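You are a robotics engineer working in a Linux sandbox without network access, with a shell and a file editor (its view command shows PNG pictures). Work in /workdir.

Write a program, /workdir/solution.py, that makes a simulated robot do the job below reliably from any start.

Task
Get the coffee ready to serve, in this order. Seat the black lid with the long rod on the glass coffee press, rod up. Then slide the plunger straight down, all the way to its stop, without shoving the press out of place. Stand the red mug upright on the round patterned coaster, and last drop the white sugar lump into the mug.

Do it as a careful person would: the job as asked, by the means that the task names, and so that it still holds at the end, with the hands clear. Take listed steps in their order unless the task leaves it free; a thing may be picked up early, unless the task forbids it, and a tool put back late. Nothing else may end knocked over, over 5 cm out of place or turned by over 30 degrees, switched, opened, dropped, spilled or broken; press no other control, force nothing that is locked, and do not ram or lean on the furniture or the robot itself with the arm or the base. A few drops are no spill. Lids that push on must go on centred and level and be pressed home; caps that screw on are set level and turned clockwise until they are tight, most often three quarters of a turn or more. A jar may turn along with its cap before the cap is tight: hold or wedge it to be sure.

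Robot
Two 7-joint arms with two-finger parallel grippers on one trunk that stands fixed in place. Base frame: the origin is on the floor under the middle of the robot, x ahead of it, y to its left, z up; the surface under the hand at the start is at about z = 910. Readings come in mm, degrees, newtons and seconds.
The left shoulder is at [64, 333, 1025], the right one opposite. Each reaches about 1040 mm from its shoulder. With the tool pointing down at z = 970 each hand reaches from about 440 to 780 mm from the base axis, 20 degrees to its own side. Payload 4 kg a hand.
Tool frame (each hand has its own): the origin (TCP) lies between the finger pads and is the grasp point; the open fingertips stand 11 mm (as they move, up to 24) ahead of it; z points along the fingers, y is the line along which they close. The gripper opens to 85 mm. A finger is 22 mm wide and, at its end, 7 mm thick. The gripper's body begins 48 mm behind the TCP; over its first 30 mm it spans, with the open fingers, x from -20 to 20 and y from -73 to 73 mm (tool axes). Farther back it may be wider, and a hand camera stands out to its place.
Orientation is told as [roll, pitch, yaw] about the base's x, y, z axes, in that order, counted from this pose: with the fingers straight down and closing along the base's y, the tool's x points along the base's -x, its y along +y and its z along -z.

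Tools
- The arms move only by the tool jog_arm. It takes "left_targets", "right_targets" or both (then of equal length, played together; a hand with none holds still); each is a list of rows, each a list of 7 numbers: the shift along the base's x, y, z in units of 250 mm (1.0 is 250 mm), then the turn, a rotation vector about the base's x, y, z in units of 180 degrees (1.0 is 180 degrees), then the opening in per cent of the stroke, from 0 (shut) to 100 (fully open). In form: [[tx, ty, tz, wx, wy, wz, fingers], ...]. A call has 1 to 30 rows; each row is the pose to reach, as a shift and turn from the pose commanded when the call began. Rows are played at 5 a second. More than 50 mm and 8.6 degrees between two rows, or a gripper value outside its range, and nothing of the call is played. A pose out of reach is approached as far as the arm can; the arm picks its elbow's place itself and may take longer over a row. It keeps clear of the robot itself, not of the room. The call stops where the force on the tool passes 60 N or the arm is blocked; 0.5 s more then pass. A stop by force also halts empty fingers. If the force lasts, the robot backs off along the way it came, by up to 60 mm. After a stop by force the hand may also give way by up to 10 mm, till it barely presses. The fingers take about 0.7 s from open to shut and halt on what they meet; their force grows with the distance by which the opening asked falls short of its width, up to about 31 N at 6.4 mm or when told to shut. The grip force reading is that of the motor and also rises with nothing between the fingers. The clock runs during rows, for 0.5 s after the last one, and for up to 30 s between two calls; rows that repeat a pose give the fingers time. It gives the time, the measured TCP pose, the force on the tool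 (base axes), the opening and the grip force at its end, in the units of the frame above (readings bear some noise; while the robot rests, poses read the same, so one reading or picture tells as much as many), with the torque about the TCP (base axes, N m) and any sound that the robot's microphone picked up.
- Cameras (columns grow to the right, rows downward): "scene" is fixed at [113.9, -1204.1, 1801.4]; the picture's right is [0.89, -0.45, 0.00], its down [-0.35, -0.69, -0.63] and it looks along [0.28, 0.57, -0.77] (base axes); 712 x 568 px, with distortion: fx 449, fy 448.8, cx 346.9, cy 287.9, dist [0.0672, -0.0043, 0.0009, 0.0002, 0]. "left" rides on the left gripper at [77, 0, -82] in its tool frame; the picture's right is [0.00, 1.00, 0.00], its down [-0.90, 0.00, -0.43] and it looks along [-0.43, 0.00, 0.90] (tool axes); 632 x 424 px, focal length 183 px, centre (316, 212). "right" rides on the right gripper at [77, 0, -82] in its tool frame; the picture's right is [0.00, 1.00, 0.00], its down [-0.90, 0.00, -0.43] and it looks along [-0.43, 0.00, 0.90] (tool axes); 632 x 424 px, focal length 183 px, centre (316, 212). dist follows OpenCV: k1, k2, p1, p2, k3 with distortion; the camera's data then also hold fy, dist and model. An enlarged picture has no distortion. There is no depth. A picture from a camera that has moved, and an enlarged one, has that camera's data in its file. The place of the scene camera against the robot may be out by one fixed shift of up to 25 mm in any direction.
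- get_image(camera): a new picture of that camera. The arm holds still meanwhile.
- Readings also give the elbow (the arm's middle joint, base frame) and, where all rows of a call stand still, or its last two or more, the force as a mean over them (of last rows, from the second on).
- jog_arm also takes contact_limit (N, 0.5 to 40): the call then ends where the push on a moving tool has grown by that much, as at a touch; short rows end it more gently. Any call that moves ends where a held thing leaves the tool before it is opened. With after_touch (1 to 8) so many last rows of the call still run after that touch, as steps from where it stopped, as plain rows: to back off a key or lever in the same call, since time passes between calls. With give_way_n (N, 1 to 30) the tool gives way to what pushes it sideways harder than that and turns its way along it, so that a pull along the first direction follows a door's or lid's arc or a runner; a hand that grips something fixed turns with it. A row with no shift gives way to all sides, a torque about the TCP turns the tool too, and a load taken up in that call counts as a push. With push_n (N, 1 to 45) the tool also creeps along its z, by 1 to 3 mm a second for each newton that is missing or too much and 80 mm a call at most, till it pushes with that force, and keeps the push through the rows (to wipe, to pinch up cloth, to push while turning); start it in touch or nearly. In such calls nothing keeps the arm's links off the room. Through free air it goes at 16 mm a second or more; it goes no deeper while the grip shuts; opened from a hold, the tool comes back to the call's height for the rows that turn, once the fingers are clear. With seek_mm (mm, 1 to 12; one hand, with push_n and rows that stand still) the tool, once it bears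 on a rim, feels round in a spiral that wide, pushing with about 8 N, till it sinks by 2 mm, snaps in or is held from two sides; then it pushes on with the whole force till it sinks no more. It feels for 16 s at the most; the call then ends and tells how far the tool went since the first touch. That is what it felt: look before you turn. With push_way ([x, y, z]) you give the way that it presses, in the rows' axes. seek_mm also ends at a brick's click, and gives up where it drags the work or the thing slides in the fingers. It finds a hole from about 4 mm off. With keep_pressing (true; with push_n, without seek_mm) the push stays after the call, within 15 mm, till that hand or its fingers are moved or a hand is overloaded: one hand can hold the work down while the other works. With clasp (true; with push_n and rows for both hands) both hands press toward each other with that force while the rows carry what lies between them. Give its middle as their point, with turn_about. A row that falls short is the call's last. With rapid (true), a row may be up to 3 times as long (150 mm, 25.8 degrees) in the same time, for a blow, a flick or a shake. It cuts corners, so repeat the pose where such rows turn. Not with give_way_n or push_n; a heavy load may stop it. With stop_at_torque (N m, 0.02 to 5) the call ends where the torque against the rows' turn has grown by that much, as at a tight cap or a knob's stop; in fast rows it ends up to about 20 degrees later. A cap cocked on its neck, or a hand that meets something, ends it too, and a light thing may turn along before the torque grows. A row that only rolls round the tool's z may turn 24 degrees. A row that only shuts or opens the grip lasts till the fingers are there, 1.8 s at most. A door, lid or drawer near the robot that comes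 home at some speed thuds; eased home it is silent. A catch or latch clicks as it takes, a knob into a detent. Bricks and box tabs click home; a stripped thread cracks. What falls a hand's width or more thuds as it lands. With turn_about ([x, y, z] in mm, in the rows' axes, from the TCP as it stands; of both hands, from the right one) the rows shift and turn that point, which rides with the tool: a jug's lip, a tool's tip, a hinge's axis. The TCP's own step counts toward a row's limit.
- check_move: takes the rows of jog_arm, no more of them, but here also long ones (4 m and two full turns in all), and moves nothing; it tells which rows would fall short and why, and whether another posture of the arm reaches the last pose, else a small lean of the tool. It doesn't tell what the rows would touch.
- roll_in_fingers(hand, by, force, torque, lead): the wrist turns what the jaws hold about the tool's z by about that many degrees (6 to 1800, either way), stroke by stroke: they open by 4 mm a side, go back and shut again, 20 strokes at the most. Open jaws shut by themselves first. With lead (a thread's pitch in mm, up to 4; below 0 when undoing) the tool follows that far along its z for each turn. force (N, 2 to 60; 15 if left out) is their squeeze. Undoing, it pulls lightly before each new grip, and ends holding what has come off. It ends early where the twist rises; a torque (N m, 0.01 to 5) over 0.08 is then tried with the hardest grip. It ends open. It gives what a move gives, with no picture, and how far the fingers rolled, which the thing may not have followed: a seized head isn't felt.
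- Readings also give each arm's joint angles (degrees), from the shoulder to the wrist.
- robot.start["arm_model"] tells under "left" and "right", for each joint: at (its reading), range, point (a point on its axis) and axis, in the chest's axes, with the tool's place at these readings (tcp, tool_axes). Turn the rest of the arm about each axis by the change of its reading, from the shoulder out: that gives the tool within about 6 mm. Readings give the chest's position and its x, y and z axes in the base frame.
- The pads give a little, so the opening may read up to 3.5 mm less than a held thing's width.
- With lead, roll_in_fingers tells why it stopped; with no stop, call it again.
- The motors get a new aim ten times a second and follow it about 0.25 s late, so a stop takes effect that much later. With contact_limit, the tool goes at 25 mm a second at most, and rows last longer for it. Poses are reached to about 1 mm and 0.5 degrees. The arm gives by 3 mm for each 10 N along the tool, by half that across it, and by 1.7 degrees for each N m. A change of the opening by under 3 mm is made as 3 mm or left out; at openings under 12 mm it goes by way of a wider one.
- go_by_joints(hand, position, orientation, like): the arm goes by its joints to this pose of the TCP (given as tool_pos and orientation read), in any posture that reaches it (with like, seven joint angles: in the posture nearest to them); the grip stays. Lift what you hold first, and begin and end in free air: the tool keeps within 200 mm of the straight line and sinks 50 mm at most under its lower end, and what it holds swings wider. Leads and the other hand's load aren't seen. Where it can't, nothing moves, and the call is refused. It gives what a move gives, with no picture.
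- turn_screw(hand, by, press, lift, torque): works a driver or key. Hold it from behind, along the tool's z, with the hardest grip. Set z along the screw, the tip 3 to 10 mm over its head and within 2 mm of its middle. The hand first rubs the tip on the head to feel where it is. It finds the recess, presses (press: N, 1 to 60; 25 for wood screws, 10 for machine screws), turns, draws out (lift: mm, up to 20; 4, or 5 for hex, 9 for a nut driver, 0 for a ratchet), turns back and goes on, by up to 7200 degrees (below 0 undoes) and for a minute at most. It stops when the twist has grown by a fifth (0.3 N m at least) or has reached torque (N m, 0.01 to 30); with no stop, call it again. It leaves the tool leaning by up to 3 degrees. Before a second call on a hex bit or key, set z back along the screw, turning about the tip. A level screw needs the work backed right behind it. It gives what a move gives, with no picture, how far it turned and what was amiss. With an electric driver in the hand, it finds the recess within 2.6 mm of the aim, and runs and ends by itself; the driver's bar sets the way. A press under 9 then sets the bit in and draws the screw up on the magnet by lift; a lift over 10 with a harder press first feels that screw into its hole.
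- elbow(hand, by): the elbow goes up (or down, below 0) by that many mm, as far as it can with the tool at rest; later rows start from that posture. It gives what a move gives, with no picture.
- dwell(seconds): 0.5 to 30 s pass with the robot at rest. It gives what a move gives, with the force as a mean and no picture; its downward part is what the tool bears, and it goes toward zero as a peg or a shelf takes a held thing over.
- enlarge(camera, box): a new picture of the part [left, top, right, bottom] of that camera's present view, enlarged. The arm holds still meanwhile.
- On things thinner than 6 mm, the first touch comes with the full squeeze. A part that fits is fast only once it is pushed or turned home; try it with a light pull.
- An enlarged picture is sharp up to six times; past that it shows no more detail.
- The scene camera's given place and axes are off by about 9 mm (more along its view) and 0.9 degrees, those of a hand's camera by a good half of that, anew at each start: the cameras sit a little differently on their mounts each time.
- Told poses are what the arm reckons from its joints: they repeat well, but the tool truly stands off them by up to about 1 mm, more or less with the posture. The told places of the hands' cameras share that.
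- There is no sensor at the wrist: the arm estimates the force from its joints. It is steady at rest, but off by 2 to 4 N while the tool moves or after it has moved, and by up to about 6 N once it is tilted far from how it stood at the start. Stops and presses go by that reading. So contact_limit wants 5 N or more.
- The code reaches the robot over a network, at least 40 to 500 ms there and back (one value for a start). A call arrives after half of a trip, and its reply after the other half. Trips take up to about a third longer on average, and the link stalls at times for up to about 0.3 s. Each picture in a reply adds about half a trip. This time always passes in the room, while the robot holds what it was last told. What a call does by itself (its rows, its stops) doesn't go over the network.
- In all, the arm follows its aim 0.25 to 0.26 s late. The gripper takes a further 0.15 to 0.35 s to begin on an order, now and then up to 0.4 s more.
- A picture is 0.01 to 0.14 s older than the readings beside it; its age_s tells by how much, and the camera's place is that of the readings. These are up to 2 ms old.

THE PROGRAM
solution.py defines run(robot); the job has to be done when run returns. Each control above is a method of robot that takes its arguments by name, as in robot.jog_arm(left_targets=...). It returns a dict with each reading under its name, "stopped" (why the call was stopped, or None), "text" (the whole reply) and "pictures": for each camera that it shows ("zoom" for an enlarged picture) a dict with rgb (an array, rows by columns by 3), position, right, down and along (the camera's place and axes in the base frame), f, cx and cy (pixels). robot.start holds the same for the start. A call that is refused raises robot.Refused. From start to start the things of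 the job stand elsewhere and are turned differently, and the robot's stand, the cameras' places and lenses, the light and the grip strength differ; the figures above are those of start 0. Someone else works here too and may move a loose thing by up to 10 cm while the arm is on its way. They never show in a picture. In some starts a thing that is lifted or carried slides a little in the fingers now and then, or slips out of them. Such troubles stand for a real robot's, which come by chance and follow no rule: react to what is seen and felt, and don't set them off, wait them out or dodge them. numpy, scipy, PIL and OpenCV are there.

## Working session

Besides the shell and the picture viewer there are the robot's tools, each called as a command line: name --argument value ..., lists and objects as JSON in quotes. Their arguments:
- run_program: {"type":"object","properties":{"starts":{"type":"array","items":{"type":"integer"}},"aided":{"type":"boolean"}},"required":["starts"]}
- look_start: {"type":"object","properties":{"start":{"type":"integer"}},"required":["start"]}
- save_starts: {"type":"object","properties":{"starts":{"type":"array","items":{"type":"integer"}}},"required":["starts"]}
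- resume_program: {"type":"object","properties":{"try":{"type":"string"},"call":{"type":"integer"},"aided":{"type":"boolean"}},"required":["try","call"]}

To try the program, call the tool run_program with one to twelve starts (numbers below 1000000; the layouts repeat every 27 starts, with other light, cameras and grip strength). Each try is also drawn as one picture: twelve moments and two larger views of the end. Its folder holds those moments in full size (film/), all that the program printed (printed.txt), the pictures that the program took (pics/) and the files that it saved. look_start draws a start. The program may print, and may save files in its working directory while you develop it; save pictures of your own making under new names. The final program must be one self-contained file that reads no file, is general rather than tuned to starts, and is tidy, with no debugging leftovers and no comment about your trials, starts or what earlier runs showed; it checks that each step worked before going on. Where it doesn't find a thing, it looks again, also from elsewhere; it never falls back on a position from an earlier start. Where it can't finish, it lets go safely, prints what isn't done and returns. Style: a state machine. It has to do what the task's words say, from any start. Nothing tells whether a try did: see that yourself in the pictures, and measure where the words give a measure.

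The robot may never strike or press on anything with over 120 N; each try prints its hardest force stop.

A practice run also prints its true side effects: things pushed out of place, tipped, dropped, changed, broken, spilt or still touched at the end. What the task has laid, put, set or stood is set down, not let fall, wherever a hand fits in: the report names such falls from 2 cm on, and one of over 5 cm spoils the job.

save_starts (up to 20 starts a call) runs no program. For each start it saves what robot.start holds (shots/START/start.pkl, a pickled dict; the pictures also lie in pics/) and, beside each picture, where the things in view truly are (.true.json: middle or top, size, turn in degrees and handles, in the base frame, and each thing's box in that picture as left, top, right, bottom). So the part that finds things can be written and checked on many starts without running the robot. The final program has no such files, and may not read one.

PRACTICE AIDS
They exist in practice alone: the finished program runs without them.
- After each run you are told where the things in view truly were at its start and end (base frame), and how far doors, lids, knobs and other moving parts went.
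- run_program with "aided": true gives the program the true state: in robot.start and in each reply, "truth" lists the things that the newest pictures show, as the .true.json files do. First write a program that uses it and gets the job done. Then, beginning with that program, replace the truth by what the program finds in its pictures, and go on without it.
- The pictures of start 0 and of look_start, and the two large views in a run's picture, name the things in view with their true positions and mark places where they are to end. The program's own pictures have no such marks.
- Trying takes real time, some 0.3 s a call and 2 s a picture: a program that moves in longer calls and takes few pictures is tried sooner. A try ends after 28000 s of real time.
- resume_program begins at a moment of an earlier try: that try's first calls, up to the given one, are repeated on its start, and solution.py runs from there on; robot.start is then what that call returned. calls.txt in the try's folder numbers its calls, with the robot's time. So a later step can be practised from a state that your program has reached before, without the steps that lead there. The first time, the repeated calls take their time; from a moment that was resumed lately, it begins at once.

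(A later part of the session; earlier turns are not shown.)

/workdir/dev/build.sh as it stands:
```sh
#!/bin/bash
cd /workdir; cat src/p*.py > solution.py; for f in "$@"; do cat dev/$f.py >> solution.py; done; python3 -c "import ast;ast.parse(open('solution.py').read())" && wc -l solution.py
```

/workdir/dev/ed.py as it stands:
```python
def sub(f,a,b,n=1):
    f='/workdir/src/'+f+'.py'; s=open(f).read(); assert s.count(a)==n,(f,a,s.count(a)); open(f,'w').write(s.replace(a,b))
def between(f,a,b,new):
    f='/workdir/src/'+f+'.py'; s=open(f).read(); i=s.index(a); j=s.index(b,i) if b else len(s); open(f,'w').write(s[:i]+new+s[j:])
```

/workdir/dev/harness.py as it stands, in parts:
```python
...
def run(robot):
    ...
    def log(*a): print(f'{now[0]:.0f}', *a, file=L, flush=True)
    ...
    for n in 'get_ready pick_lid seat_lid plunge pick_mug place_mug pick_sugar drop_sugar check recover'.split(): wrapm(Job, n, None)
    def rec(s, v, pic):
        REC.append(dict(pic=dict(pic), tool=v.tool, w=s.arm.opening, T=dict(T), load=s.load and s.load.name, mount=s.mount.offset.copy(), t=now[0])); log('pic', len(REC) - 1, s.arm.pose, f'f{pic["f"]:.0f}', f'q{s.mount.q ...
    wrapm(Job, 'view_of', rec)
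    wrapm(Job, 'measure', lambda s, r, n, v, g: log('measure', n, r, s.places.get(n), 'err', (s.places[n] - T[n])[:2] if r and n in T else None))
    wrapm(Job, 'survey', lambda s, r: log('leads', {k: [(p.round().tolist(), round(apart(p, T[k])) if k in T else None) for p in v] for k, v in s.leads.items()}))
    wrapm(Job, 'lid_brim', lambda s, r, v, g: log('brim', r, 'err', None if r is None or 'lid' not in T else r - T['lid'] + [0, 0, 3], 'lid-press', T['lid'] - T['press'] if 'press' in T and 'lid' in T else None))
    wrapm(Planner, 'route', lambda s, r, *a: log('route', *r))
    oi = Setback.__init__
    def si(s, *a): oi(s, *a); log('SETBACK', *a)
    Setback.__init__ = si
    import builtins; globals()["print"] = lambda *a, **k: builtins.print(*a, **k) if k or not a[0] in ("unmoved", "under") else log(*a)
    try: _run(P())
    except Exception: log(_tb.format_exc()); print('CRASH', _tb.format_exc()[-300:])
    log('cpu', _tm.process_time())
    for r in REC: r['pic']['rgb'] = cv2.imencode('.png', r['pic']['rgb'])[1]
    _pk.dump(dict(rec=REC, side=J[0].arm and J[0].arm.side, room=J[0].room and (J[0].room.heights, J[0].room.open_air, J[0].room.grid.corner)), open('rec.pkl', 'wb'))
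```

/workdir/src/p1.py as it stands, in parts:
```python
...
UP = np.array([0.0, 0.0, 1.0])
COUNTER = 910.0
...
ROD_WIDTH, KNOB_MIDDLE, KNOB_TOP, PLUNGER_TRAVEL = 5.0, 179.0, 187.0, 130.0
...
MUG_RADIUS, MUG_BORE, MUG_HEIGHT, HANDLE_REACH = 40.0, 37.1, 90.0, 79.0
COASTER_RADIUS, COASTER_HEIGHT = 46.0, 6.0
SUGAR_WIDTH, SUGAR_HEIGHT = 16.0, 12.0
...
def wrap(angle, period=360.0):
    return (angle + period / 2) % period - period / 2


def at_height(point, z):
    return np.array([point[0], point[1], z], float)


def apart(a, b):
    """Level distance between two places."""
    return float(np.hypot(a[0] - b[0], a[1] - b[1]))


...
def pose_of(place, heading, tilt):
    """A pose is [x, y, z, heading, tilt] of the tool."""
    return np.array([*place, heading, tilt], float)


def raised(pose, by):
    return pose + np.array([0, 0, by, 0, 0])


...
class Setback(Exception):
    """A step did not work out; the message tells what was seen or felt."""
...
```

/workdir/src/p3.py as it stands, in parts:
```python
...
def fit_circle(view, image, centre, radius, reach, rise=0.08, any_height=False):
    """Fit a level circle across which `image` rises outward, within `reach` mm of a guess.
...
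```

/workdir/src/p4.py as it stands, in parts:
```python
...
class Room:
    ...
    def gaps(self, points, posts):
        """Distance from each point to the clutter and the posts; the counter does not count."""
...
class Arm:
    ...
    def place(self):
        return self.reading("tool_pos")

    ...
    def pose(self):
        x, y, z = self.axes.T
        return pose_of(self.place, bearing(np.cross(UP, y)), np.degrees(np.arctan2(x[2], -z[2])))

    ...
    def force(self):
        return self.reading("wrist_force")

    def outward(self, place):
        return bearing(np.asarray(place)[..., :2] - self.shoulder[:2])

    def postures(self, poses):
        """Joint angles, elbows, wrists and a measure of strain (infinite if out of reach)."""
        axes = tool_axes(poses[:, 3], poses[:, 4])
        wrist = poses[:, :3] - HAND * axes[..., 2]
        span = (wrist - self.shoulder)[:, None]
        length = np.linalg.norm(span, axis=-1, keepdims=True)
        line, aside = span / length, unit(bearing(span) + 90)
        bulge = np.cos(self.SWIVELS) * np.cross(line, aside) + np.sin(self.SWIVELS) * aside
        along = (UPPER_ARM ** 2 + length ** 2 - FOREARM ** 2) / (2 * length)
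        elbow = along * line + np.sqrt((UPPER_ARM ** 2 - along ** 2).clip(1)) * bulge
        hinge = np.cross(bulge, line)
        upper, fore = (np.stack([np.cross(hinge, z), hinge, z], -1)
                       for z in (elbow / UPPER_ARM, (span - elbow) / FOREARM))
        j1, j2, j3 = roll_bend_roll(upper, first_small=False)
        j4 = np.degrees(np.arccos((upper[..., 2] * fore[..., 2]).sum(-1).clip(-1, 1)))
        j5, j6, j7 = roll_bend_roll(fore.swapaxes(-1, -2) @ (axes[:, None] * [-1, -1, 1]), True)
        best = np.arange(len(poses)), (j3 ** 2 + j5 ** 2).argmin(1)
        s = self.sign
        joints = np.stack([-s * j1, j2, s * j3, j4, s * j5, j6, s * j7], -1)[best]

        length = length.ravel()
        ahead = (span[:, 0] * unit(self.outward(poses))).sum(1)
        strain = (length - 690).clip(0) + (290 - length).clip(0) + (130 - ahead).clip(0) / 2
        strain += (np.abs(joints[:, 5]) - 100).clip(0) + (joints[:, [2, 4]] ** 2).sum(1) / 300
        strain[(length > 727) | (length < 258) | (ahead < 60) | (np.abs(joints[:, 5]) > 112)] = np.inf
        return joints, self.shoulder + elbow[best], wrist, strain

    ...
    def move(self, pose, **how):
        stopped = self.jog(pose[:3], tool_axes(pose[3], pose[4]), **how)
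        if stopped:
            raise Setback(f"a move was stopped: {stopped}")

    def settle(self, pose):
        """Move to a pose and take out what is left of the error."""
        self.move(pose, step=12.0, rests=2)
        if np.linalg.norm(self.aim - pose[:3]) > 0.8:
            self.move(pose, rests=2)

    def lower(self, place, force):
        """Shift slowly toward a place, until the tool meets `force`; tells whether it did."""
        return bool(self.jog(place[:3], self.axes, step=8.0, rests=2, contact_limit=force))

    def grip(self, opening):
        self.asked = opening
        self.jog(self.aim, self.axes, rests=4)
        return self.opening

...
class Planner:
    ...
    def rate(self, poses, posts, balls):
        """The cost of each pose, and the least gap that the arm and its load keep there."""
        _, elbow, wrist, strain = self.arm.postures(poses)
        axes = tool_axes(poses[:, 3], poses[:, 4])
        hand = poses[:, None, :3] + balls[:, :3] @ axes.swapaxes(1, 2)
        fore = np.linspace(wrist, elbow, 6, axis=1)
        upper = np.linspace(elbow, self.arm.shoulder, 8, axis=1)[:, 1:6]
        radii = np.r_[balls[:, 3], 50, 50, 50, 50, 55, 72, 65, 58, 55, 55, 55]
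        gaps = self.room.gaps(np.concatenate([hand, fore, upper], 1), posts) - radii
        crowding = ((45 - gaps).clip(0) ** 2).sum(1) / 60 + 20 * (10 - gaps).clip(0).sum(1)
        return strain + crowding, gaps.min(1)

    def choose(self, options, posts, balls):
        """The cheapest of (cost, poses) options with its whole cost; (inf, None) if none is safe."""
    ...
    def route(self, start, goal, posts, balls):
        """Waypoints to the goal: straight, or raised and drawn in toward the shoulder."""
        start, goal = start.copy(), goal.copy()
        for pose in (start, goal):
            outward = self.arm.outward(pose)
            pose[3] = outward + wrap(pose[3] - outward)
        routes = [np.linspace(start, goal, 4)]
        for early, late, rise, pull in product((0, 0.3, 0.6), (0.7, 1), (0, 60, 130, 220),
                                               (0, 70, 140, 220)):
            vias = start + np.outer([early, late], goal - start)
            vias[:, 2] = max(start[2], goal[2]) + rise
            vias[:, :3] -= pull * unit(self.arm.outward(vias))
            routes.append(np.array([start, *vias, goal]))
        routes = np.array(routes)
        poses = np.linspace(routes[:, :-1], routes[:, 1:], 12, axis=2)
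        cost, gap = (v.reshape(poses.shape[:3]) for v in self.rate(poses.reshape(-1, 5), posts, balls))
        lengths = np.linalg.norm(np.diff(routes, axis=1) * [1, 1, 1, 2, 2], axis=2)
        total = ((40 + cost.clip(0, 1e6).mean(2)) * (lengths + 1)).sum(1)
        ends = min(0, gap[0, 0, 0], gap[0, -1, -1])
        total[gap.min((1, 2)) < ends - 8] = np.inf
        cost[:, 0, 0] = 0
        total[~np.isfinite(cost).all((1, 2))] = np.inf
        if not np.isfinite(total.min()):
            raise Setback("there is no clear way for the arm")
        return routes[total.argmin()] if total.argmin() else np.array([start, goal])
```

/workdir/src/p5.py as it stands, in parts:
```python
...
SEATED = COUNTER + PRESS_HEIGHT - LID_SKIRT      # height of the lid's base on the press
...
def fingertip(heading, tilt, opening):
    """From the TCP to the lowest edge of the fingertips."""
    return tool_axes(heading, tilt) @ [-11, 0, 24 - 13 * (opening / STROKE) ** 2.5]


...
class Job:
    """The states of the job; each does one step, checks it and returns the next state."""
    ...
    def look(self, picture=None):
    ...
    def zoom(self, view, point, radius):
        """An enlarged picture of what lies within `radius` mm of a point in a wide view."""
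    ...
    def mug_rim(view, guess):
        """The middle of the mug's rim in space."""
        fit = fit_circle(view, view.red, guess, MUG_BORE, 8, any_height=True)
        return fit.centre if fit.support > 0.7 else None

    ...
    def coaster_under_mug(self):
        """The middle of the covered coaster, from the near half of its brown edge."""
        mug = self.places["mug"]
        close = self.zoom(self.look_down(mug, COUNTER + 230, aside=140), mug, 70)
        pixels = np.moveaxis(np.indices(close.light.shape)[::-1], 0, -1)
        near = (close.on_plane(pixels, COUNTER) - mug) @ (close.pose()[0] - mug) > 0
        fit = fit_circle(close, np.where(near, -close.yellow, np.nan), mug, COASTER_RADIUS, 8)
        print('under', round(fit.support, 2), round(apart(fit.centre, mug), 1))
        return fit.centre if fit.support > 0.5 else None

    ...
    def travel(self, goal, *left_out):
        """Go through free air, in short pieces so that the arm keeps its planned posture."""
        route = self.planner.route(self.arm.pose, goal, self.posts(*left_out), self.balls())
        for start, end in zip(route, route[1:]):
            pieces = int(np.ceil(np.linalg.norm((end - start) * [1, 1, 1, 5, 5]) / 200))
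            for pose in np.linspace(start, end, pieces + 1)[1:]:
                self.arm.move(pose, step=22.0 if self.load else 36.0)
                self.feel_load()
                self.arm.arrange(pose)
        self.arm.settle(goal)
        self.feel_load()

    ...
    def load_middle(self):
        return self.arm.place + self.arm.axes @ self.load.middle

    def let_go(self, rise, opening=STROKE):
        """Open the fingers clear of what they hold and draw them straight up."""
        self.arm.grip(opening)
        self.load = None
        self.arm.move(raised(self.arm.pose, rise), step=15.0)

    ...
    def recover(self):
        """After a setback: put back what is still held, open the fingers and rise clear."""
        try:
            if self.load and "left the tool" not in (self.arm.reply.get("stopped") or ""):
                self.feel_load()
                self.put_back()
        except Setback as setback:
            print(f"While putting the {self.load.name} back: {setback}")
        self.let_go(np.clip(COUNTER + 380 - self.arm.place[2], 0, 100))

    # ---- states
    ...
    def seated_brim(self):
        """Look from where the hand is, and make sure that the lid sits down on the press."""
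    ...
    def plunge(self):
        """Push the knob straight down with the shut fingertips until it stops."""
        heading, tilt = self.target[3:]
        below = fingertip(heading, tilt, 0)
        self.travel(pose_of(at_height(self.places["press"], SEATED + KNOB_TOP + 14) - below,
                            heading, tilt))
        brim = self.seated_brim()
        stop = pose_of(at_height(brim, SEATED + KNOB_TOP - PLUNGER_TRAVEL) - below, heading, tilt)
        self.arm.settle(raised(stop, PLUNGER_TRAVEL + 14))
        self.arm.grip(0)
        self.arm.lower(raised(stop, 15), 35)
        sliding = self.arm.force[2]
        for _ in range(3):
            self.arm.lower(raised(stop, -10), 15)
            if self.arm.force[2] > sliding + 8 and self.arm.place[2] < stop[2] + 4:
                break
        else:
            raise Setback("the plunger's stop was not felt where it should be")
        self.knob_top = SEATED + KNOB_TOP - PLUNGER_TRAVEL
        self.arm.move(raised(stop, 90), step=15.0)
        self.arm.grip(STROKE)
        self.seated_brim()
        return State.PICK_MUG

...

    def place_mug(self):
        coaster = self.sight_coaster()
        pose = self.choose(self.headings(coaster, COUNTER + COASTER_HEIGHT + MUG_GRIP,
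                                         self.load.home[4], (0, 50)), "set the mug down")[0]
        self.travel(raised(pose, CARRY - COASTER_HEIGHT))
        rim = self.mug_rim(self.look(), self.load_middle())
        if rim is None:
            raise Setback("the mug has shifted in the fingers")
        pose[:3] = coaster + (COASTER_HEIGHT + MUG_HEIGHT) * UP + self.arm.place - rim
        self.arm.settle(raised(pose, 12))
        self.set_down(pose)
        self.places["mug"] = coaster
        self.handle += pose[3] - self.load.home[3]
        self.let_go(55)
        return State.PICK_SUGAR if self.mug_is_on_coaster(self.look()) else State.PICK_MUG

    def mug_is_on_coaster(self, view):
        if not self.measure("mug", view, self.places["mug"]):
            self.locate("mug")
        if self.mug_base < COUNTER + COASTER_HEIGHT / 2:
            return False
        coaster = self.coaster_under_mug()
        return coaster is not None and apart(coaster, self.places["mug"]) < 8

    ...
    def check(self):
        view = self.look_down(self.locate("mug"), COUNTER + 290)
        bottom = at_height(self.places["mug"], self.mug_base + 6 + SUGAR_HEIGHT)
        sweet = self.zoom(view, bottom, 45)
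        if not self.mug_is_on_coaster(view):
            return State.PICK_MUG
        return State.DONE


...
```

```bash
cd /workdir && python3 - <<'E'
exec(open('dev/ed.py').read())
sub('p1','''COASTER_RADIUS, COASTER_HEIGHT''','''MUG_FLOOR_RADIUS, MUG_DEPTH = 35.0, 83.0
COASTER_RADIUS, COASTER_HEIGHT''')
sub('p4','''        """Joint angles, elbows, wrists and a measure of strain (infinite if out of reach)."""''','''        """Joint angles, elbows, wrists, a measure of strain, and the margin to the arm's limits."""''')
sub('p4','''        strain[(length > 727) | (length < 258) | (ahead < 60) | (np.abs(joints[:, 5]) > 112)] = np.inf
        return joints, self.shoulder + elbow[best], wrist, strain''','''        margins = 2 * (727 - length), length - 258, ahead - 60, 2 * (112 - np.abs(joints[:, 5]))
        return joints, self.shoulder + elbow[best], wrist, strain, np.min(margins, 0)''')
sub('p4','''_, elbow, wrist, strain = self''','''_, elbow, wrist, strain, margin = self''')
sub('p4','''return strain + crowding, gaps.min(1)''','''return strain + crowding, np.minimum(gaps.min(1), margin)''')
sub('p4','''        total = ((40 + cost.clip(0, 1e6).mean(2)) * (lengths + 1)).sum(1)
''','''        total = ((40 + cost.mean(2)) * (lengths + 1)).sum(1)
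        total[0] *= 0.85
''')
sub('p4','''        cost[:, 0, 0] = 0
        total[~np.isfinite(cost).all((1, 2))] = np.inf
''','')
sub('p4','''        self.move(pose, step=12.0, rests=2)
        if np.linalg.norm(self.aim - pose[:3]) > 0.8:
            self.move(pose, rests=2)
''','''        for _ in range(2):
            if np.linalg.norm(self.aim - pose[:3]) + np.abs(wrap(self.pose - pose)[3:]).max() > 1.2:
                self.move(pose, step=12.0, rests=2)
''')
sub('p5','''            pieces = int(np.ceil(np.linalg.norm((end - start) * [1, 1, 1, 5, 5]) / 200))''','''            pieces = int(np.ceil(np.linalg.norm((end - start) * [1, 1, 1, 5, 5]) / 200 - 0.03))''')
between('p5','''        heading, tilt = self.target[3:]
        below''','''        self.knob_top = SEATED + KNOB_TOP - PLUNGER_TRAVEL''','''        options, knob = [], at_height(self.places["press"], SEATED + KNOB_TOP - PLUNGER_TRAVEL)
        for swing, tilt in product(range(-80, 81, 5), range(25, 61, 5)):
            heading = self.arm.outward(knob) + swing
            stop = pose_of(knob - fingertip(heading, tilt, 0), heading, tilt)
            options.append((abs(swing) / 6 + abs(tilt - 35),
                            [stop, raised(stop, PLUNGER_TRAVEL + 14)]))
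        stop, top = self.choose(options, "push the plunger", "press")
        self.travel(top)
        stop[:2] += (self.seated_brim() - knob)[:2]
        self.arm.move(raised(stop, PLUNGER_TRAVEL + 14))
        self.arm.grip(0)
        self.arm.lower(raised(stop, 15), 35)
        sliding = self.arm.force[2]
        for _ in range(3):
            felt = self.arm.lower(raised(stop, -10), 15) or self.arm.force[2] > sliding + 8
            if felt and self.arm.place[2] < stop[2] + 4:
                break
        else:
            raise Setback("the plunger's stop was not felt where it should be")
''')
sub('p5','''        self.let_go(np.clip(COUNTER + 380 - self.arm.place[2], 0, 100))
''','''        if self.arm.opening < 2 and not self.load:
            self.arm.move(raised(self.arm.pose, 30))
        self.let_go(np.clip(COUNTER + 380 - self.arm.place[2], 0, 100))
''')
sub('p5','''        rim = self.mug_rim(self.look(), self.load_middle())
        if rim is None:
            raise Setback("the mug has shifted in the fingers")
        pose[:3] = coaster + (COASTER_HEIGHT + MUG_HEIGHT) * UP + self.arm.place - rim
''','''        pose[:3] = coaster + COASTER_HEIGHT * UP + self.arm.place - self.hanging_base()
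''')
sub('p5','''    def place_mug(self):''','''    def hanging_base(self):
        """The middle of the held mug's base, from its rim and its floor: it may hang askew."""
        view = self.look()
        rim = self.mug_rim(view, self.load_middle())
        if rim is None:
            raise Setback("the mug has shifted in the fingers")
        floor = fit_circle(view, np.log(view.light + 0.05), rim - MUG_DEPTH * UP,
                           MUG_FLOOR_RADIUS, 15, any_height=True)
        axis = rim - floor.centre if floor.support > 0.7 else UP
        return rim - MUG_HEIGHT * axis / np.linalg.norm(axis)

    def place_mug(self):''')
sub('p5','mug, COASTER_RADIUS, 8)','mug, COASTER_RADIUS, 10)')
sub('p5','''apart(coaster, self.places["mug"]) < 8''','''apart(coaster, self.places["mug"]) < 10''')
s=open('dev/harness.py').read()
s=s.replace("    oi = Setback.__init__","    _oc = Job.mug_is_on_coaster\n    def oc(s, v):\n        s.zoom(v, at_height(s.places['mug'], 935), 45); REC[-1]['tag'] = 'inmug'; return _oc(s, v)\n    Job.mug_is_on_coaster = oc\n    oi = Setback.__init__")
open('dev/harness.py','w').write(s)
sub('p5','''        bottom = at_height(self.places["mug"], self.mug_base + 6 + SUGAR_HEIGHT)
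        sweet = self.zoom(view, bottom, 45)
''','')
E
cat > dev/sum.sh <<'E'
#!/bin/bash
for d in /workdir/runs/$1*; do echo "## $(basename $d): $(grep -h -E "TRUTH moved (press|mug|coaster|sugar|lid)|unmoved|under|SETBACK|== recover|heard|Error" $d/log.txt | grep -v '== recover' | sed -E 's/ +/ /g; s/ jog .*(heard.*)/ \1/; s/TRUTH moved/MOVED/' | cut -c1-90 | uniq -f1 | head -${2:-14} | tr '\n' '|')"; done
E
chmod +x dev/sum.sh; dev/build.sh harness
```

```text
1444 solution.py
```

run_program --starts '[4,6,7,8,9,10,11,12]' --aided true

```text
start 4: the program ran to its end; ended at 367 s after 202 calls; force stops 0; side effects: balsamic tipped; balsamic was pushed out of place; picture: runs/019_start4/film.png
truly, at the start (base frame, mm): cafetiere lid middle [478.0, 376.0, 930.0], turned 90.0 degrees; cafetiere middle [321.0, 477.0, 992.0], turned 150.0 degrees; cafetiere plunger middle [478.0, 376.0, 1002.0], slid to 0.5 (shut 0.0, open 130.0); mug middle [730.0, 408.0, 955.0], turned 65.0 degrees; coaster middle [1014.0, 434.0, 913.0], turned 60.0 degrees; sugar lump middle [554.0, 484.0, 916.0], turned 147.0 degrees; pepper mill head middle [292.0, 588.0, 1144.0], turned to 0.0 degrees (shut 0.0, open 360.0); radio tuning knob middle [313.0, 686.0, 1206.0], turned to 0.0 degrees (shut 0.0, open 180.0); pepper mill middle [292.0, 588.0, 1012.0], turned 0.0 degrees; radio volume knob middle [251.0, 686.0, 1206.0], turned to 0.0 degrees (shut 0.0, open 140.0); spice jar middle [412.0, 580.0, 975.0], turned 0.0 degrees; spice jar middle [243.0, 550.0, 952.0], turned 0.0 degrees; radio middle [282.0, 730.0, 1235.0], turned 0.0 degrees; oil bottle middle [477.0, 550.0, 1005.0], turned 0.0 degrees; recipe tin lid middle [307.0, 735.0, 1098.0], turned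 0.0 degrees; vinegar bottle middle [552.0, 550.0, 1042.0], turned 0.0 degrees
truly, at the end (base frame, mm): cafetiere lid middle [342.0, 464.0, 1083.0], turned -175.0 degrees; cafetiere middle [321.0, 477.0, 992.0], turned 150.0 degrees; cafetiere plunger middle [342.0, 464.0, 1026.0], slid to 130.0 (shut 0.0, open 130.0); mug middle [1022.0, 452.0, 961.0], turned 61.0 degrees; coaster middle [1014.0, 434.0, 913.0], turned 60.0 degrees; sugar lump middle [554.0, 484.0, 916.0], turned 146.0 degrees; cooking spoon middle [817.0, 626.0, 1053.0], turned -178.0 degrees; utensil crock middle [842.0, 650.0, 995.0], turned 0.0 degrees; cooking spoon middle [814.0, 651.0, 1049.0], turned 177.0 degrees; cooking spoon middle [869.0, 665.0, 1051.0], turned 0.0 degrees; pan drawer middle [762.0, 444.0, 777.0], slid to 0.0 (shut 0.0, open 400.0); vinegar bottle middle [712.0, 681.0, 939.0], turned -53.0 degrees; sauce bottle middle [537.0, 650.0, 1020.0], turned 0.0 degrees; ale flagon middle [619.0, 729.0, 1049.0], turned -12.0 degrees; oil bottle middle [474.0, 554.0, 1005.0], turned -1.0 degrees
truly, parts that move: cafetiere plunger slides from 0 (shut) to 130 (open) mm: 0.5 at the start, 0.4 to 130 on the way, 130 at the end; pepper mill head turns from 0 (shut) to 360 (open) degrees: 0 at the start, 0 to 0 on the way, 0 at the end; radio tuning knob turns from 0 (shut) to 180 (open) degrees: 0 at the start, 0 to 0 on the way, 0 at the end; radio volume knob turns from 0 (shut) to 140 (open) degrees: 0 at the start, 0 to 0 on the way, 0 at the end; pan drawer slides from 0 (shut) to 400 (open) mm: 0 at the start, 0 to 0 on the way, 0 at the end; narrow drawer slides from 0 (shut) to 400 (open) mm: 0 at the start, 0 to 0 on the way, 0 at the end; baking drawer slides from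 0 (shut) to 400 (open) mm: 0 at the start, 0 to 0 on the way, 0 at the end; beef stock drawer slides from 0 (shut) to 98 (open) mm: 0 at the start, 0 to 0 on the way, 0 at the end
Could not pick up the sugar: there is no safe pose to pick up the sugar
Could not pick up the sugar: there is no safe pose to pick up the sugar
Could not pick up the sugar: there is no safe pose to pick up the sugar
Could not pick up the sugar: there is no safe pose to pick up the sugar
Could not drop the sugar into the mug: the mug is not below the sugar
The coffee is ready.

start 6: the program ran to its end; ended at 231 s after 126 calls; force stops 0; side effects: none; picture: runs/019_start6/film.png
truly, at the start (base frame, mm): cafetiere lid middle [471.0, 367.0, 930.0], turned 57.0 degrees; cafetiere middle [321.0, 527.0, 992.0], turned 150.0 degrees; cafetiere plunger middle [471.0, 367.0, 1002.0], slid to 0.5 (shut 0.0, open 130.0); mug middle [689.0, 383.0, 955.0], turned 145.0 degrees; coaster middle [885.0, 464.0, 913.0], turned 101.0 degrees; sugar lump middle [651.0, 526.0, 916.0], turned -132.0 degrees; pepper mill head middle [292.0, 638.0, 1144.0], turned to 0.0 degrees (shut 0.0, open 360.0); pepper mill middle [292.0, 638.0, 1012.0], turned 0.0 degrees; oil bottle middle [477.0, 600.0, 1005.0], turned 0.0 degrees; spice jar middle [412.0, 630.0, 975.0], turned 0.0 degrees; radio tuning knob middle [313.0, 736.0, 1206.0], turned to 0.0 degrees (shut 0.0, open 180.0); vinegar bottle middle [552.0, 600.0, 1042.0], turned 0.0 degrees; spice jar middle [243.0, 600.0, 952.0], turned 0.0 degrees; radio volume knob middle [251.0, 736.0, 1206.0], turned to 0.0 degrees (shut 0.0, open 140.0); radio middle [282.0, 780.0, 1235.0], turned 0.0 degrees; recipe tin lid middle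 [307.0, 785.0, 1098.0], turned 0.0 degrees
truly, at the end (base frame, mm): cafetiere lid middle [342.0, 515.0, 1083.0], turned 151.0 degrees; cafetiere middle [321.0, 527.0, 992.0], turned 150.0 degrees; cafetiere plunger middle [342.0, 515.0, 1026.0], slid to 130.0 (shut 0.0, open 130.0); mug middle [868.0, 473.0, 961.0], turned 155.0 degrees; coaster middle [885.0, 464.0, 913.0], turned 101.0 degrees; vinegar bottle middle [552.0, 600.0, 1042.0], turned 0.0 degrees; cooking spoon middle [817.0, 677.0, 1053.0], turned -178.0 degrees; pan drawer middle [762.0, 494.0, 777.0], slid to 0.0 (shut 0.0, open 400.0); cooking spoon middle [814.0, 702.0, 1049.0], turned 177.0 degrees; utensil crock middle [842.0, 700.0, 995.0], turned 0.0 degrees; oil bottle middle [477.0, 600.0, 1005.0], turned 0.0 degrees; sauce bottle middle [537.0, 700.0, 1020.0], turned 0.0 degrees; cooking spoon middle [869.0, 716.0, 1051.0], turned 0.0 degrees; ale flagon middle [619.0, 779.0, 1049.0], turned -12.0 degrees; spice jar middle [412.0, 630.0, 975.0], turned 0.0 degrees; oil bottle middle [462.0, 770.0, 1055.0], turned 0.0 degrees
truly, parts that move: cafetiere plunger slides from 0 (shut) to 130 (open) mm: 0.5 at the start, 0.4 to 130 on the way, 130 at the end; pepper mill head turns from 0 (shut) to 360 (open) degrees: 0 at the start, 0 to 0 on the way, 0 at the end; radio tuning knob turns from 0 (shut) to 180 (open) degrees: 0 at the start, 0 to 0 on the way, 0 at the end; radio volume knob turns from 0 (shut) to 140 (open) degrees: 0 at the start, 0 to 0 on the way, 0 at the end; pan drawer slides from 0 (shut) to 400 (open) mm: 0 at the start, 0 to 0 on the way, 0 at the end; narrow drawer slides from 0 (shut) to 400 (open) mm: 0 at the start, 0 to 0 on the way, 0 at the end
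The coffee is ready.

start 7: the program ran to its end; ended at 246 s after 140 calls; force stops 0; side effects: none; picture: runs/019_start7/film.png
truly, at the start (base frame, mm): cafetiere lid middle [571.0, 371.0, 930.0], turned -73.0 degrees; cafetiere middle [321.0, 477.0, 992.0], turned 150.0 degrees; cafetiere plunger middle [571.0, 371.0, 1002.0], slid to 0.5 (shut 0.0, open 130.0); mug middle [748.0, 484.0, 955.0], turned -91.0 degrees; coaster middle [960.0, 401.0, 913.0], turned -26.0 degrees; sugar lump middle [838.0, 267.0, 916.0], turned -97.0 degrees; pepper mill head middle [292.0, 588.0, 1144.0], turned to 0.0 degrees (shut 0.0, open 360.0); pepper mill middle [292.0, 588.0, 1012.0], turned 0.0 degrees; radio tuning knob middle [313.0, 686.0, 1206.0], turned to 0.0 degrees (shut 0.0, open 180.0); radio volume knob middle [251.0, 686.0, 1206.0], turned to 0.0 degrees (shut 0.0, open 140.0); oil bottle middle [477.0, 550.0, 1005.0], turned 0.0 degrees; spice jar middle [412.0, 580.0, 975.0], turned 0.0 degrees; spice jar middle [243.0, 550.0, 952.0], turned 0.0 degrees; vinegar bottle middle [552.0, 550.0, 1042.0], turned 0.0 degrees; radio middle [282.0, 730.0, 1235.0], turned 0.0 degrees; recipe tin lid middle [307.0, 735.0, 1098.0], turned 0.0 degrees
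truly, at the end (base frame, mm): cafetiere lid middle [343.0, 466.0, 1083.0], turned 24.0 degrees; cafetiere middle [321.0, 477.0, 992.0], turned 150.0 degrees; cafetiere plunger middle [343.0, 466.0, 1026.0], slid to 130.0 (shut 0.0, open 130.0); mug middle [942.0, 392.0, 961.0], turned -145.0 degrees; coaster middle [960.0, 401.0, 913.0], turned -26.0 degrees; sugar lump middle [838.0, 267.0, 916.0], turned -95.0 degrees; cooking spoon middle [817.0, 626.0, 1053.0], turned -178.0 degrees; pan drawer middle [762.0, 444.0, 777.0], slid to 0.0 (shut 0.0, open 400.0); utensil crock middle [842.0, 650.0, 995.0], turned 0.0 degrees; cooking spoon middle [814.0, 651.0, 1049.0], turned 177.0 degrees; vinegar bottle middle [552.0, 550.0, 1042.0], turned 0.0 degrees; cooking spoon middle [869.0, 665.0, 1051.0], turned 0.0 degrees; oil bottle middle [477.0, 550.0, 1005.0], turned 0.0 degrees; sauce bottle middle [537.0, 650.0, 1020.0], turned 0.0 degrees; ale flagon middle [619.0, 728.0, 1049.0], turned -12.0 degrees
truly, parts that move: cafetiere plunger slides from 0 (shut) to 130 (open) mm: 0.5 at the start, 0.4 to 130 on the way, 130 at the end; pepper mill head turns from 0 (shut) to 360 (open) degrees: 0 at the start, 0 to 0 on the way, 0 at the end; radio tuning knob turns from 0 (shut) to 180 (open) degrees: 0 at the start, 0 to 0 on the way, 0 at the end; radio volume knob turns from 0 (shut) to 140 (open) degrees: 0 at the start, 0 to 0 on the way, 0 at the end; pan drawer slides from 0 (shut) to 400 (open) mm: 0 at the start, 0 to 0 on the way, 0 at the end; narrow drawer slides from 0 (shut) to 400 (open) mm: 0 at the start, 0 to 0 on the way, 0 at the end; baking drawer slides from 0 (shut) to 400 (open) mm: 0 at the start, 0 to 0 on the way, 0 at the end
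Could not drop the sugar into the mug: the mug is not below the sugar
The coffee is ready.

start 8: the program ran to its end; ended at 758 s after 440 calls; force stops 0; side effects: none; picture: runs/019_start8/film.png
truly, at the start (base frame, mm): cafetiere lid middle [417.0, -527.0, 930.0], turned 127.0 degrees; cafetiere middle [527.0, -271.0, 992.0], turned 60.0 degrees; cafetiere plunger middle [417.0, -527.0, 1002.0], slid to 0.5 (shut 0.0, open 130.0); mug middle [552.0, -853.0, 955.0], turned -57.0 degrees; coaster middle [399.0, -906.0, 913.0], turned 59.0 degrees; sugar lump middle [405.0, -645.0, 916.0], turned 120.0 degrees; pepper mill head middle [638.0, -242.0, 1144.0], turned to 0.0 degrees (shut 0.0, open 360.0); vinegar bottle middle [600.0, -502.0, 1042.0], turned -90.0 degrees; spice jar middle [600.0, -193.0, 952.0], turned -90.0 degrees; pepper mill middle [638.0, -242.0, 1012.0], turned -90.0 degrees; oil bottle middle [600.0, -427.0, 1005.0], turned -90.0 degrees; radio volume knob middle [736.0, -201.0, 1206.0], turned to 0.0 degrees (shut 0.0, open 140.0); radio tuning knob middle [736.0, -263.0, 1206.0], turned to 0.0 degrees (shut 0.0, open 180.0); spice jar middle [630.0, -362.0, 975.0], turned -90.0 degrees; radio middle [780.0, -232.0, 1235.0], turned -90.0 degrees
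truly, at the end (base frame, mm): cafetiere lid middle [516.0, -293.0, 1083.0], turned 143.0 degrees; cafetiere middle [527.0, -271.0, 992.0], turned 60.0 degrees; cafetiere plunger middle [516.0, -293.0, 1026.0], slid to 130.0 (shut 0.0, open 130.0); mug middle [406.0, -924.0, 961.0], turned -67.0 degrees; coaster middle [399.0, -906.0, 913.0], turned 59.0 degrees; sugar lump middle [405.0, -645.0, 916.0], turned 120.0 degrees; pepper mill head middle [638.0, -242.0, 1144.0], turned to 0.0 degrees (shut 0.0, open 360.0); spice jar middle [600.0, -193.0, 952.0], turned -90.0 degrees; pepper mill middle [638.0, -242.0, 1012.0], turned -90.0 degrees; spice jar middle [630.0, -362.0, 975.0], turned -90.0 degrees; oil bottle middle [600.0, -427.0, 1005.0], turned -90.0 degrees; radio volume knob middle [736.0, -201.0, 1206.0], turned to 0.0 degrees (shut 0.0, open 140.0); radio tuning knob middle [736.0, -263.0, 1206.0], turned to 0.0 degrees (shut 0.0, open 180.0); narrow drawer middle [498.0, -322.0, 780.0], slid to 0.0 (shut 0.0, open 400.0); vinegar bottle middle [600.0, -502.0, 1042.0], turned -90.0 degrees
truly, parts that move: cafetiere plunger slides from 0 (shut) to 130 (open) mm: 0.5 at the start, 0.4 to 130 on the way, 130 at the end; pepper mill head turns from 0 (shut) to 360 (open) degrees: 0 at the start, 0 to 0 on the way, 0 at the end; radio volume knob turns from 0 (shut) to 140 (open) degrees: 0 at the start, 0 to 0 on the way, 0 at the end; radio tuning knob turns from 0 (shut) to 180 (open) degrees: 0 at the start, 0 to 0 on the way, 0 at the end; pan drawer slides from 0 (shut) to 400 (open) mm: 0 at the start, 0 to 0 on the way, 0 at the end; narrow drawer slides from 0 (shut) to 400 (open) mm: 0 at the start, 0 to 0 on the way, 0 at the end; baking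 drawer slides from 0 (shut) to 400 (open) mm: 0 at the start, 0 to 0 on the way, 0 at the end
Could not seat the lid on the press: the lid has shifted in the fingers
Could not seat the lid on the press: the lid has shifted in the fingers
Could not pick up the sugar: the sugar does not stay in its place
Could not pick up the sugar: the sugar does not stay in its place
Could not pick up the sugar: the sugar does not stay in its place
Could not pick up the sugar: the sugar does not stay in its place
Could not pick up the sugar: the sugar does not stay in its place
Could not pick up the sugar: the fingers shut to 0 mm, not on the sugar
Could not pick up the sugar: the sugar does not stay in its place
Not done: pick up the sugar; drop the sugar into the mug; see the sugar in the mug on the coaster

start 9: the program ran to its end; ended at 406 s after 250 calls; force stops 0; side effects: balsamic was pushed out of place; picture: runs/019_start9/film.png
truly, at the start (base frame, mm): cafetiere lid middle [550.0, 378.0, 930.0], turned -28.0 degrees; cafetiere middle [321.0, 477.0, 992.0], turned 150.0 degrees; cafetiere plunger middle [550.0, 378.0, 1002.0], slid to 0.5 (shut 0.0, open 130.0); mug middle [811.0, 365.0, 955.0], turned 134.0 degrees; coaster middle [960.0, 328.0, 913.0], turned -27.0 degrees; sugar lump middle [500.0, 475.0, 916.0], turned 81.0 degrees; pepper mill head middle [292.0, 588.0, 1144.0], turned to 0.0 degrees (shut 0.0, open 360.0); pepper mill middle [292.0, 588.0, 1012.0], turned 0.0 degrees; radio tuning knob middle [313.0, 686.0, 1206.0], turned to 0.0 degrees (shut 0.0, open 180.0); spice jar middle [243.0, 550.0, 952.0], turned 0.0 degrees; radio volume knob middle [251.0, 686.0, 1206.0], turned to 0.0 degrees (shut 0.0, open 140.0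); oil bottle middle [477.0, 550.0, 1005.0], turned 0.0 degrees; spice jar middle [412.0, 580.0, 975.0], turned 0.0 degrees; vinegar bottle middle [552.0, 550.0, 1042.0], turned 0.0 degrees; radio middle [282.0, 730.0, 1235.0], turned 0.0 degrees; recipe tin lid middle [307.0, 735.0, 1098.0], turned 0.0 degrees
truly, at the end (base frame, mm): cafetiere lid middle [342.0, 465.0, 1083.0], turned 62.0 degrees; cafetiere middle [321.0, 477.0, 992.0], turned 150.0 degrees; cafetiere plunger middle [342.0, 465.0, 1026.0], slid to 130.0 (shut 0.0, open 130.0); mug middle [943.0, 337.0, 961.0], turned 148.0 degrees; coaster middle [960.0, 328.0, 913.0], turned -27.0 degrees; sugar lump middle [501.0, 475.0, 916.0], turned 84.0 degrees; pan drawer middle [762.0, 444.0, 777.0], slid to 0.0 (shut 0.0, open 400.0); cooking spoon middle [817.0, 626.0, 1053.0], turned -178.0 degrees; utensil crock middle [842.0, 650.0, 995.0], turned 0.0 degrees; cooking spoon middle [814.0, 651.0, 1049.0], turned 177.0 degrees; cooking spoon middle [869.0, 665.0, 1051.0], turned 0.0 degrees; vinegar bottle middle [595.0, 653.0, 1043.0], turned 9.0 degrees; oil bottle middle [477.0, 550.0, 1005.0], turned 0.0 degrees; sauce bottle middle [534.0, 664.0, 1020.0], turned 16.0 degrees; ale flagon middle [624.0, 735.0, 1049.0], turned -9.0 degrees
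truly, parts that move: cafetiere plunger slides from 0 (shut) to 130 (open) mm: 0.5 at the start, 0.4 to 130 on the way, 130 at the end; pepper mill head turns from 0 (shut) to 360 (open) degrees: 0 at the start, 0 to 0 on the way, 0 at the end; radio tuning knob turns from 0 (shut) to 180 (open) degrees: 0 at the start, 0 to 0 on the way, 0 at the end; radio volume knob turns from 0 (shut) to 140 (open) degrees: 0 at the start, 0 to 0 on the way, 0 at the end; pan drawer slides from 0 (shut) to 400 (open) mm: 0 at the start, 0 to 0 on the way, 0 at the end; narrow drawer slides from 0 (shut) to 400 (open) mm: 0 at the start, 0 to 0 on the way, 0 at the end; baking drawer slides from 0 (shut) to 400 (open) mm: 0 at the start, 0 to 0 on the way, 0 at the end
Could not pick up the sugar: there is no safe pose to pick up the sugar
Could not pick up the sugar: there is no safe pose to pick up the sugar
Could not pick up the sugar: there is no safe pose to pick up the sugar
Could not drop the sugar into the mug: the mug is not below the sugar
The coffee is ready.

start 10: the program ran to its end; ended at 261 s after 136 calls; force stops 0; side effects: none; picture: runs/019_start10/film.png
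truly, at the start (base frame, mm): cafetiere lid middle [332.0, -368.0, 930.0], turned 100.0 degrees; cafetiere middle [527.0, -271.0, 992.0], turned 60.0 degrees; cafetiere plunger middle [332.0, -368.0, 1002.0], slid to 0.5 (shut 0.0, open 130.0); mug middle [347.0, -562.0, 955.0], turned -3.0 degrees; coaster middle [523.0, -932.0, 913.0], turned 44.0 degrees; sugar lump middle [357.0, -711.0, 916.0], turned -82.0 degrees; pepper mill head middle [638.0, -242.0, 1144.0], turned to 0.0 degrees (shut 0.0, open 360.0); vinegar bottle middle [600.0, -502.0, 1042.0], turned -90.0 degrees; spice jar middle [600.0, -193.0, 952.0], turned -90.0 degrees; oil bottle middle [600.0, -427.0, 1005.0], turned -90.0 degrees; pepper mill middle [638.0, -242.0, 1012.0], turned -90.0 degrees; radio volume knob middle [736.0, -201.0, 1206.0], turned to 0.0 degrees (shut 0.0, open 140.0); spice jar middle [630.0, -362.0, 975.0], turned -90.0 degrees; radio tuning knob middle [736.0, -263.0, 1206.0], turned to 0.0 degrees (shut 0.0, open 180.0); radio middle [780.0, -232.0, 1235.0], turned -90.0 degrees; sauce bottle middle [700.0, -487.0, 1020.0], turned -90.0 degrees
truly, at the end (base frame, mm): cafetiere lid middle [515.0, -293.0, 1083.0], turned -177.0 degrees; cafetiere middle [527.0, -271.0, 992.0], turned 60.0 degrees; cafetiere plunger middle [515.0, -293.0, 1026.0], slid to 130.0 (shut 0.0, open 130.0); mug middle [540.0, -940.0, 961.0], turned -24.0 degrees; coaster middle [523.0, -932.0, 913.0], turned 44.0 degrees; cooking spoon middle [676.0, -767.0, 1053.0], turned 92.0 degrees; pan drawer middle [494.0, -712.0, 777.0], slid to 0.0 (shut 0.0, open 400.0); utensil crock middle [700.0, -792.0, 995.0], turned -90.0 degrees; cooking spoon middle [701.0, -765.0, 1049.0],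 turned 87.0 degrees; cooking spoon middle [715.0, -819.0, 1051.0], turned -90.0 degrees; vinegar bottle middle [600.0, -502.0, 1042.0], turned -90.0 degrees; oil bottle middle [600.0, -427.0, 1005.0], turned -90.0 degrees; sauce bottle middle [700.0, -487.0, 1020.0], turned -90.0 degrees; ale flagon middle [778.0, -569.0, 1049.0], turned -102.0 degrees
truly, parts that move: cafetiere plunger slides from 0 (shut) to 130 (open) mm: 0.5 at the start, 0.4 to 130 on the way, 130 at the end; pepper mill head turns from 0 (shut) to 360 (open) degrees: 0 at the start, 0 to 0 on the way, 0 at the end; radio volume knob turns from 0 (shut) to 140 (open) degrees: 0 at the start, 0 to 0 on the way, 0 at the end; radio tuning knob turns from 0 (shut) to 180 (open) degrees: 0 at the start, 0 to 0 on the way, 0 at the end; pan drawer slides from 0 (shut) to 400 (open) mm: 0 at the start, 0 to 0 on the way, 0 at the end; narrow drawer slides from 0 (shut) to 400 (open) mm: 0 at the start, 0 to 0 on the way, 0 at the end; sugar drawer slides from 0 (shut) to 98 (open) mm: 0 at the start, 0 to 0 on the way, 0 at the end
The coffee is ready.

start 11: the program ran to its end; ended at 635 s after 366 calls; force stops 0; side effects: none; picture: runs/019_start11/film.png
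truly, at the start (base frame, mm): cafetiere lid middle [403.0, -629.0, 930.0], turned -139.0 degrees; cafetiere middle [527.0, -271.0, 992.0], turned 60.0 degrees; cafetiere plunger middle [403.0, -629.0, 1002.0], slid to 0.5 (shut 0.0, open 130.0); mug middle [557.0, -681.0, 955.0], turned 170.0 degrees; coaster middle [528.0, -866.0, 913.0], turned -170.0 degrees; sugar lump middle [584.0, -573.0, 916.0], turned 141.0 degrees; vinegar bottle middle [600.0, -502.0, 1042.0], turned -90.0 degrees; oil bottle middle [600.0, -427.0, 1005.0], turned -90.0 degrees; pepper mill head middle [638.0, -242.0, 1144.0], turned to 0.0 degrees (shut 0.0, open 360.0); spice jar middle [630.0, -362.0, 975.0], turned -90.0 degrees; pepper mill middle [638.0, -242.0, 1012.0], turned -90.0 degrees; spice jar middle [600.0, -193.0, 952.0], turned -90.0 degrees; radio tuning knob middle [736.0, -263.0, 1206.0], turned to 0.0 degrees (shut 0.0, open 180.0); radio volume knob middle [736.0, -201.0, 1206.0], turned to 0.0 degrees (shut 0.0, open 140.0); sauce bottle middle [700.0, -487.0, 1020.0], turned -90.0 degrees; oil bottle middle [770.0, -412.0, 1055.0], turned -90.0 degrees
truly, at the end (base frame, mm): cafetiere lid middle [516.0, -291.0, 1083.0], turned -92.0 degrees; cafetiere middle [527.0, -271.0, 992.0], turned 60.0 degrees; cafetiere plunger middle [516.0, -291.0, 1026.0], slid to 130.0 (shut 0.0, open 130.0); mug middle [511.0, -859.0, 961.0], turned 156.0 degrees; coaster middle [528.0, -866.0, 913.0], turned -170.0 degrees; sugar lump middle [584.0, -573.0, 916.0], turned 141.0 degrees; vinegar bottle middle [600.0, -502.0, 1042.0], turned -90.0 degrees; oil bottle middle [600.0, -427.0, 1005.0], turned -90.0 degrees; spice jar middle [630.0, -362.0, 975.0], turned -90.0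 degrees; narrow drawer middle [498.0, -322.0, 780.0], slid to 0.0 (shut 0.0, open 400.0); pepper mill middle [638.0, -242.0, 1012.0], turned -90.0 degrees; pepper mill head middle [638.0, -242.0, 1144.0], turned to 0.0 degrees (shut 0.0, open 360.0); spice jar middle [600.0, -193.0, 952.0], turned -90.0 degrees; sauce bottle middle [700.0, -487.0, 1020.0], turned -90.0 degrees
truly, parts that move: cafetiere plunger slides from 0 (shut) to 130 (open) mm: 0.5 at the start, 0.4 to 130 on the way, 130 at the end; pepper mill head turns from 0 (shut) to 360 (open) degrees: 0 at the start, 0 to 0 on the way, 0 at the end; radio tuning knob turns from 0 (shut) to 180 (open) degrees: 0 at the start, 0 to 0 on the way, 0 at the end; radio volume knob turns from 0 (shut) to 140 (open) degrees: 0 at the start, 0 to 0 on the way, 0 at the end; pan drawer slides from 0 (shut) to 400 (open) mm: 0 at the start, 0 to 0 on the way, 0 at the end; narrow drawer slides from 0 (shut) to 400 (open) mm: 0 at the start, 0 to 0 on the way, 0 at the end
Could not seat the lid on the press: the press no longer stands where it was measured
Could not seat the lid on the press: the lid has shifted in the fingers
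Could not pick up the sugar: the sugar does not stay in its place
Could not pick up the sugar: the fingers shut to 0 mm, not on the sugar
Could not pick up the sugar: the fingers shut to 0 mm, not on the sugar
Could not pick up the sugar: the fingers shut to 0 mm, not on the sugar
Could not pick up the sugar: the fingers shut to 0 mm, not on the sugar
Could not pick up the sugar: the fingers shut to 0 mm, not on the sugar
Could not pick up the sugar: the fingers shut to 0 mm, not on the sugar
Not done: pick up the sugar; drop the sugar into the mug; see the sugar in the mug on the coaster

start 12: the program ran to its end; ended at 242 s after 141 calls; force stops 0; side effects: none; picture: runs/019_start12/film.png
truly, at the start (base frame, mm): cafetiere lid middle [360.0, -265.0, 930.0], turned -119.0 degrees; cafetiere middle [527.0, -271.0, 992.0], turned 60.0 degrees; cafetiere plunger middle [360.0, -265.0, 1002.0], slid to 0.5 (shut 0.0, open 130.0); mug middle [501.0, -671.0, 955.0], turned 160.0 degrees; coaster middle [616.0, -977.0, 913.0], turned 108.0 degrees; sugar lump middle [301.0, -550.0, 916.0], turned -26.0 degrees; pepper mill head middle [638.0, -242.0, 1144.0], turned to 0.0 degrees (shut 0.0, open 360.0); vinegar bottle middle [600.0, -502.0, 1042.0], turned -90.0 degrees; oil bottle middle [600.0, -427.0, 1005.0], turned -90.0 degrees; spice jar middle [600.0, -193.0, 952.0], turned -90.0 degrees; pepper mill middle [638.0, -242.0, 1012.0], turned -90.0 degrees; radio volume knob middle [736.0, -201.0, 1206.0], turned to 0.0 degrees (shut 0.0, open 140.0); spice jar middle [630.0, -362.0, 975.0], turned -90.0 degrees; radio tuning knob middle [736.0, -263.0, 1206.0], turned to 0.0 degrees (shut 0.0, open 180.0); sauce bottle middle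 [700.0, -487.0, 1020.0], turned -90.0 degrees
truly, at the end (base frame, mm): cafetiere lid middle [514.0, -293.0, 1083.0], turned -111.0 degrees; cafetiere middle [527.0, -271.0, 992.0], turned 60.0 degrees; cafetiere plunger middle [514.0, -293.0, 1026.0], slid to 130.0 (shut 0.0, open 130.0); mug middle [601.0, -968.0, 961.0], turned 148.0 degrees; coaster middle [616.0, -977.0, 913.0], turned 108.0 degrees; sugar lump middle [623.0, -989.0, 930.0], turned -32.0 degrees; utensil crock middle [700.0, -792.0, 995.0], turned -90.0 degrees; cooking spoon middle [676.0, -767.0, 1053.0], turned 92.0 degrees; cooking spoon middle [715.0, -819.0, 1051.0], turned -90.0 degrees; cooking spoon middle [701.0, -764.0, 1049.0], turned 87.0 degrees; pan drawer middle [494.0, -712.0, 777.0], slid to 0.0 (shut 0.0, open 400.0); vinegar bottle middle [600.0, -502.0, 1042.0], turned -90.0 degrees; ale flagon middle [778.0, -569.0, 1049.0], turned -102.0 degrees; sauce bottle middle [700.0, -487.0, 1020.0], turned -90.0 degrees; oil bottle middle [600.0, -427.0, 1005.0], turned -90.0 degrees
truly, parts that move: cafetiere plunger slides from 0 (shut) to 130 (open) mm: 0.5 at the start, 0.5 to 130 on the way, 130 at the end; pepper mill head turns from 0 (shut) to 360 (open) degrees: 0 at the start, 0 to 0 on the way, 0 at the end; radio volume knob turns from 0 (shut) to 140 (open) degrees: 0 at the start, 0 to 0 on the way, 0 at the end; radio tuning knob turns from 0 (shut) to 180 (open) degrees: 0 at the start, 0 to 0 on the way, 0 at the end; pan drawer slides from 0 (shut) to 400 (open) mm: 0 at the start, 0 to 0 on the way, 0 at the end; narrow drawer slides from 0 (shut) to 400 (open) mm: 0 at the start, 0 to 0 on the way, 0 at the end; baking drawer slides from 0 (shut) to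 400 (open) mm: 0 at the start, 0 to 0 on the way, 0 at the end; beef stock drawer slides from 0 (shut) to 98 (open) mm: 0 at the start, 0 to 0 on the way, 0 at the end
The coffee is ready.
```

```bash
cd /workdir && dev/sum.sh 019
```

```text
## 019_start10: 108 unmoved 115 1918 1568|168 MOVED mug [ 327.5 -561. 955. ] -> [ 401.5 -531.3 955. ]|209 under 1.0 0.8|260 under 1.0 0.5|
## 019_start11: 135 unmoved 1006 2006 429|135 SETBACK the press no longer stands where it was measured|212 SETBACK the lid has shifted in the fingers|288 unmoved 89 2503 2750|377 under 0.64 0.7|403 SETBACK the sugar does not stay in its place|442 SETBACK the fingers shut to 0 mm, not on the sugar|
## 019_start12: 90 unmoved 24 2233 2141|99 unmoved 43 2204 1916|188 under 0.8 0.0|242 under 0.8 0.8|
## 019_start4: 99 unmoved 37 2890 2922|198 under 1.0 1.8|212 SETBACK there is no safe pose to pick up the sugar|326 SETBACK the mug is not below the sugar|366 under 1.0 2.1|
## 019_start6: 99 unmoved 58 2885 2876|183 under 0.75 0.6|231 under 0.81 0.5|
## 019_start7: 94 unmoved 83 3746 3539|196 under 0.7 3.1|221 SETBACK the mug is not below the sugar|245 under 0.72 3.7|
## 019_start8: 99 SETBACK the lid has shifted in the fingers|123 MOVED lid [ 395. -516. 935.] -> [ 392. -515. 931.]|175 SETBACK the lid has shifted in the fingers|256 unmoved 34 1775 1341|350 under 1.0 0.6|402 SETBACK the sugar does not stay in its place|687 SETBACK the fingers shut to 0 mm, not on the sugar|752 SETBACK the sugar does not stay in its place|
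## 019_start9: 91 unmoved 98 3312 3433|185 under 0.81 1.9|203 SETBACK there is no safe pose to pick up the sugar|363 SETBACK the mug is not below the sugar|405 under 0.81 1.3|
```

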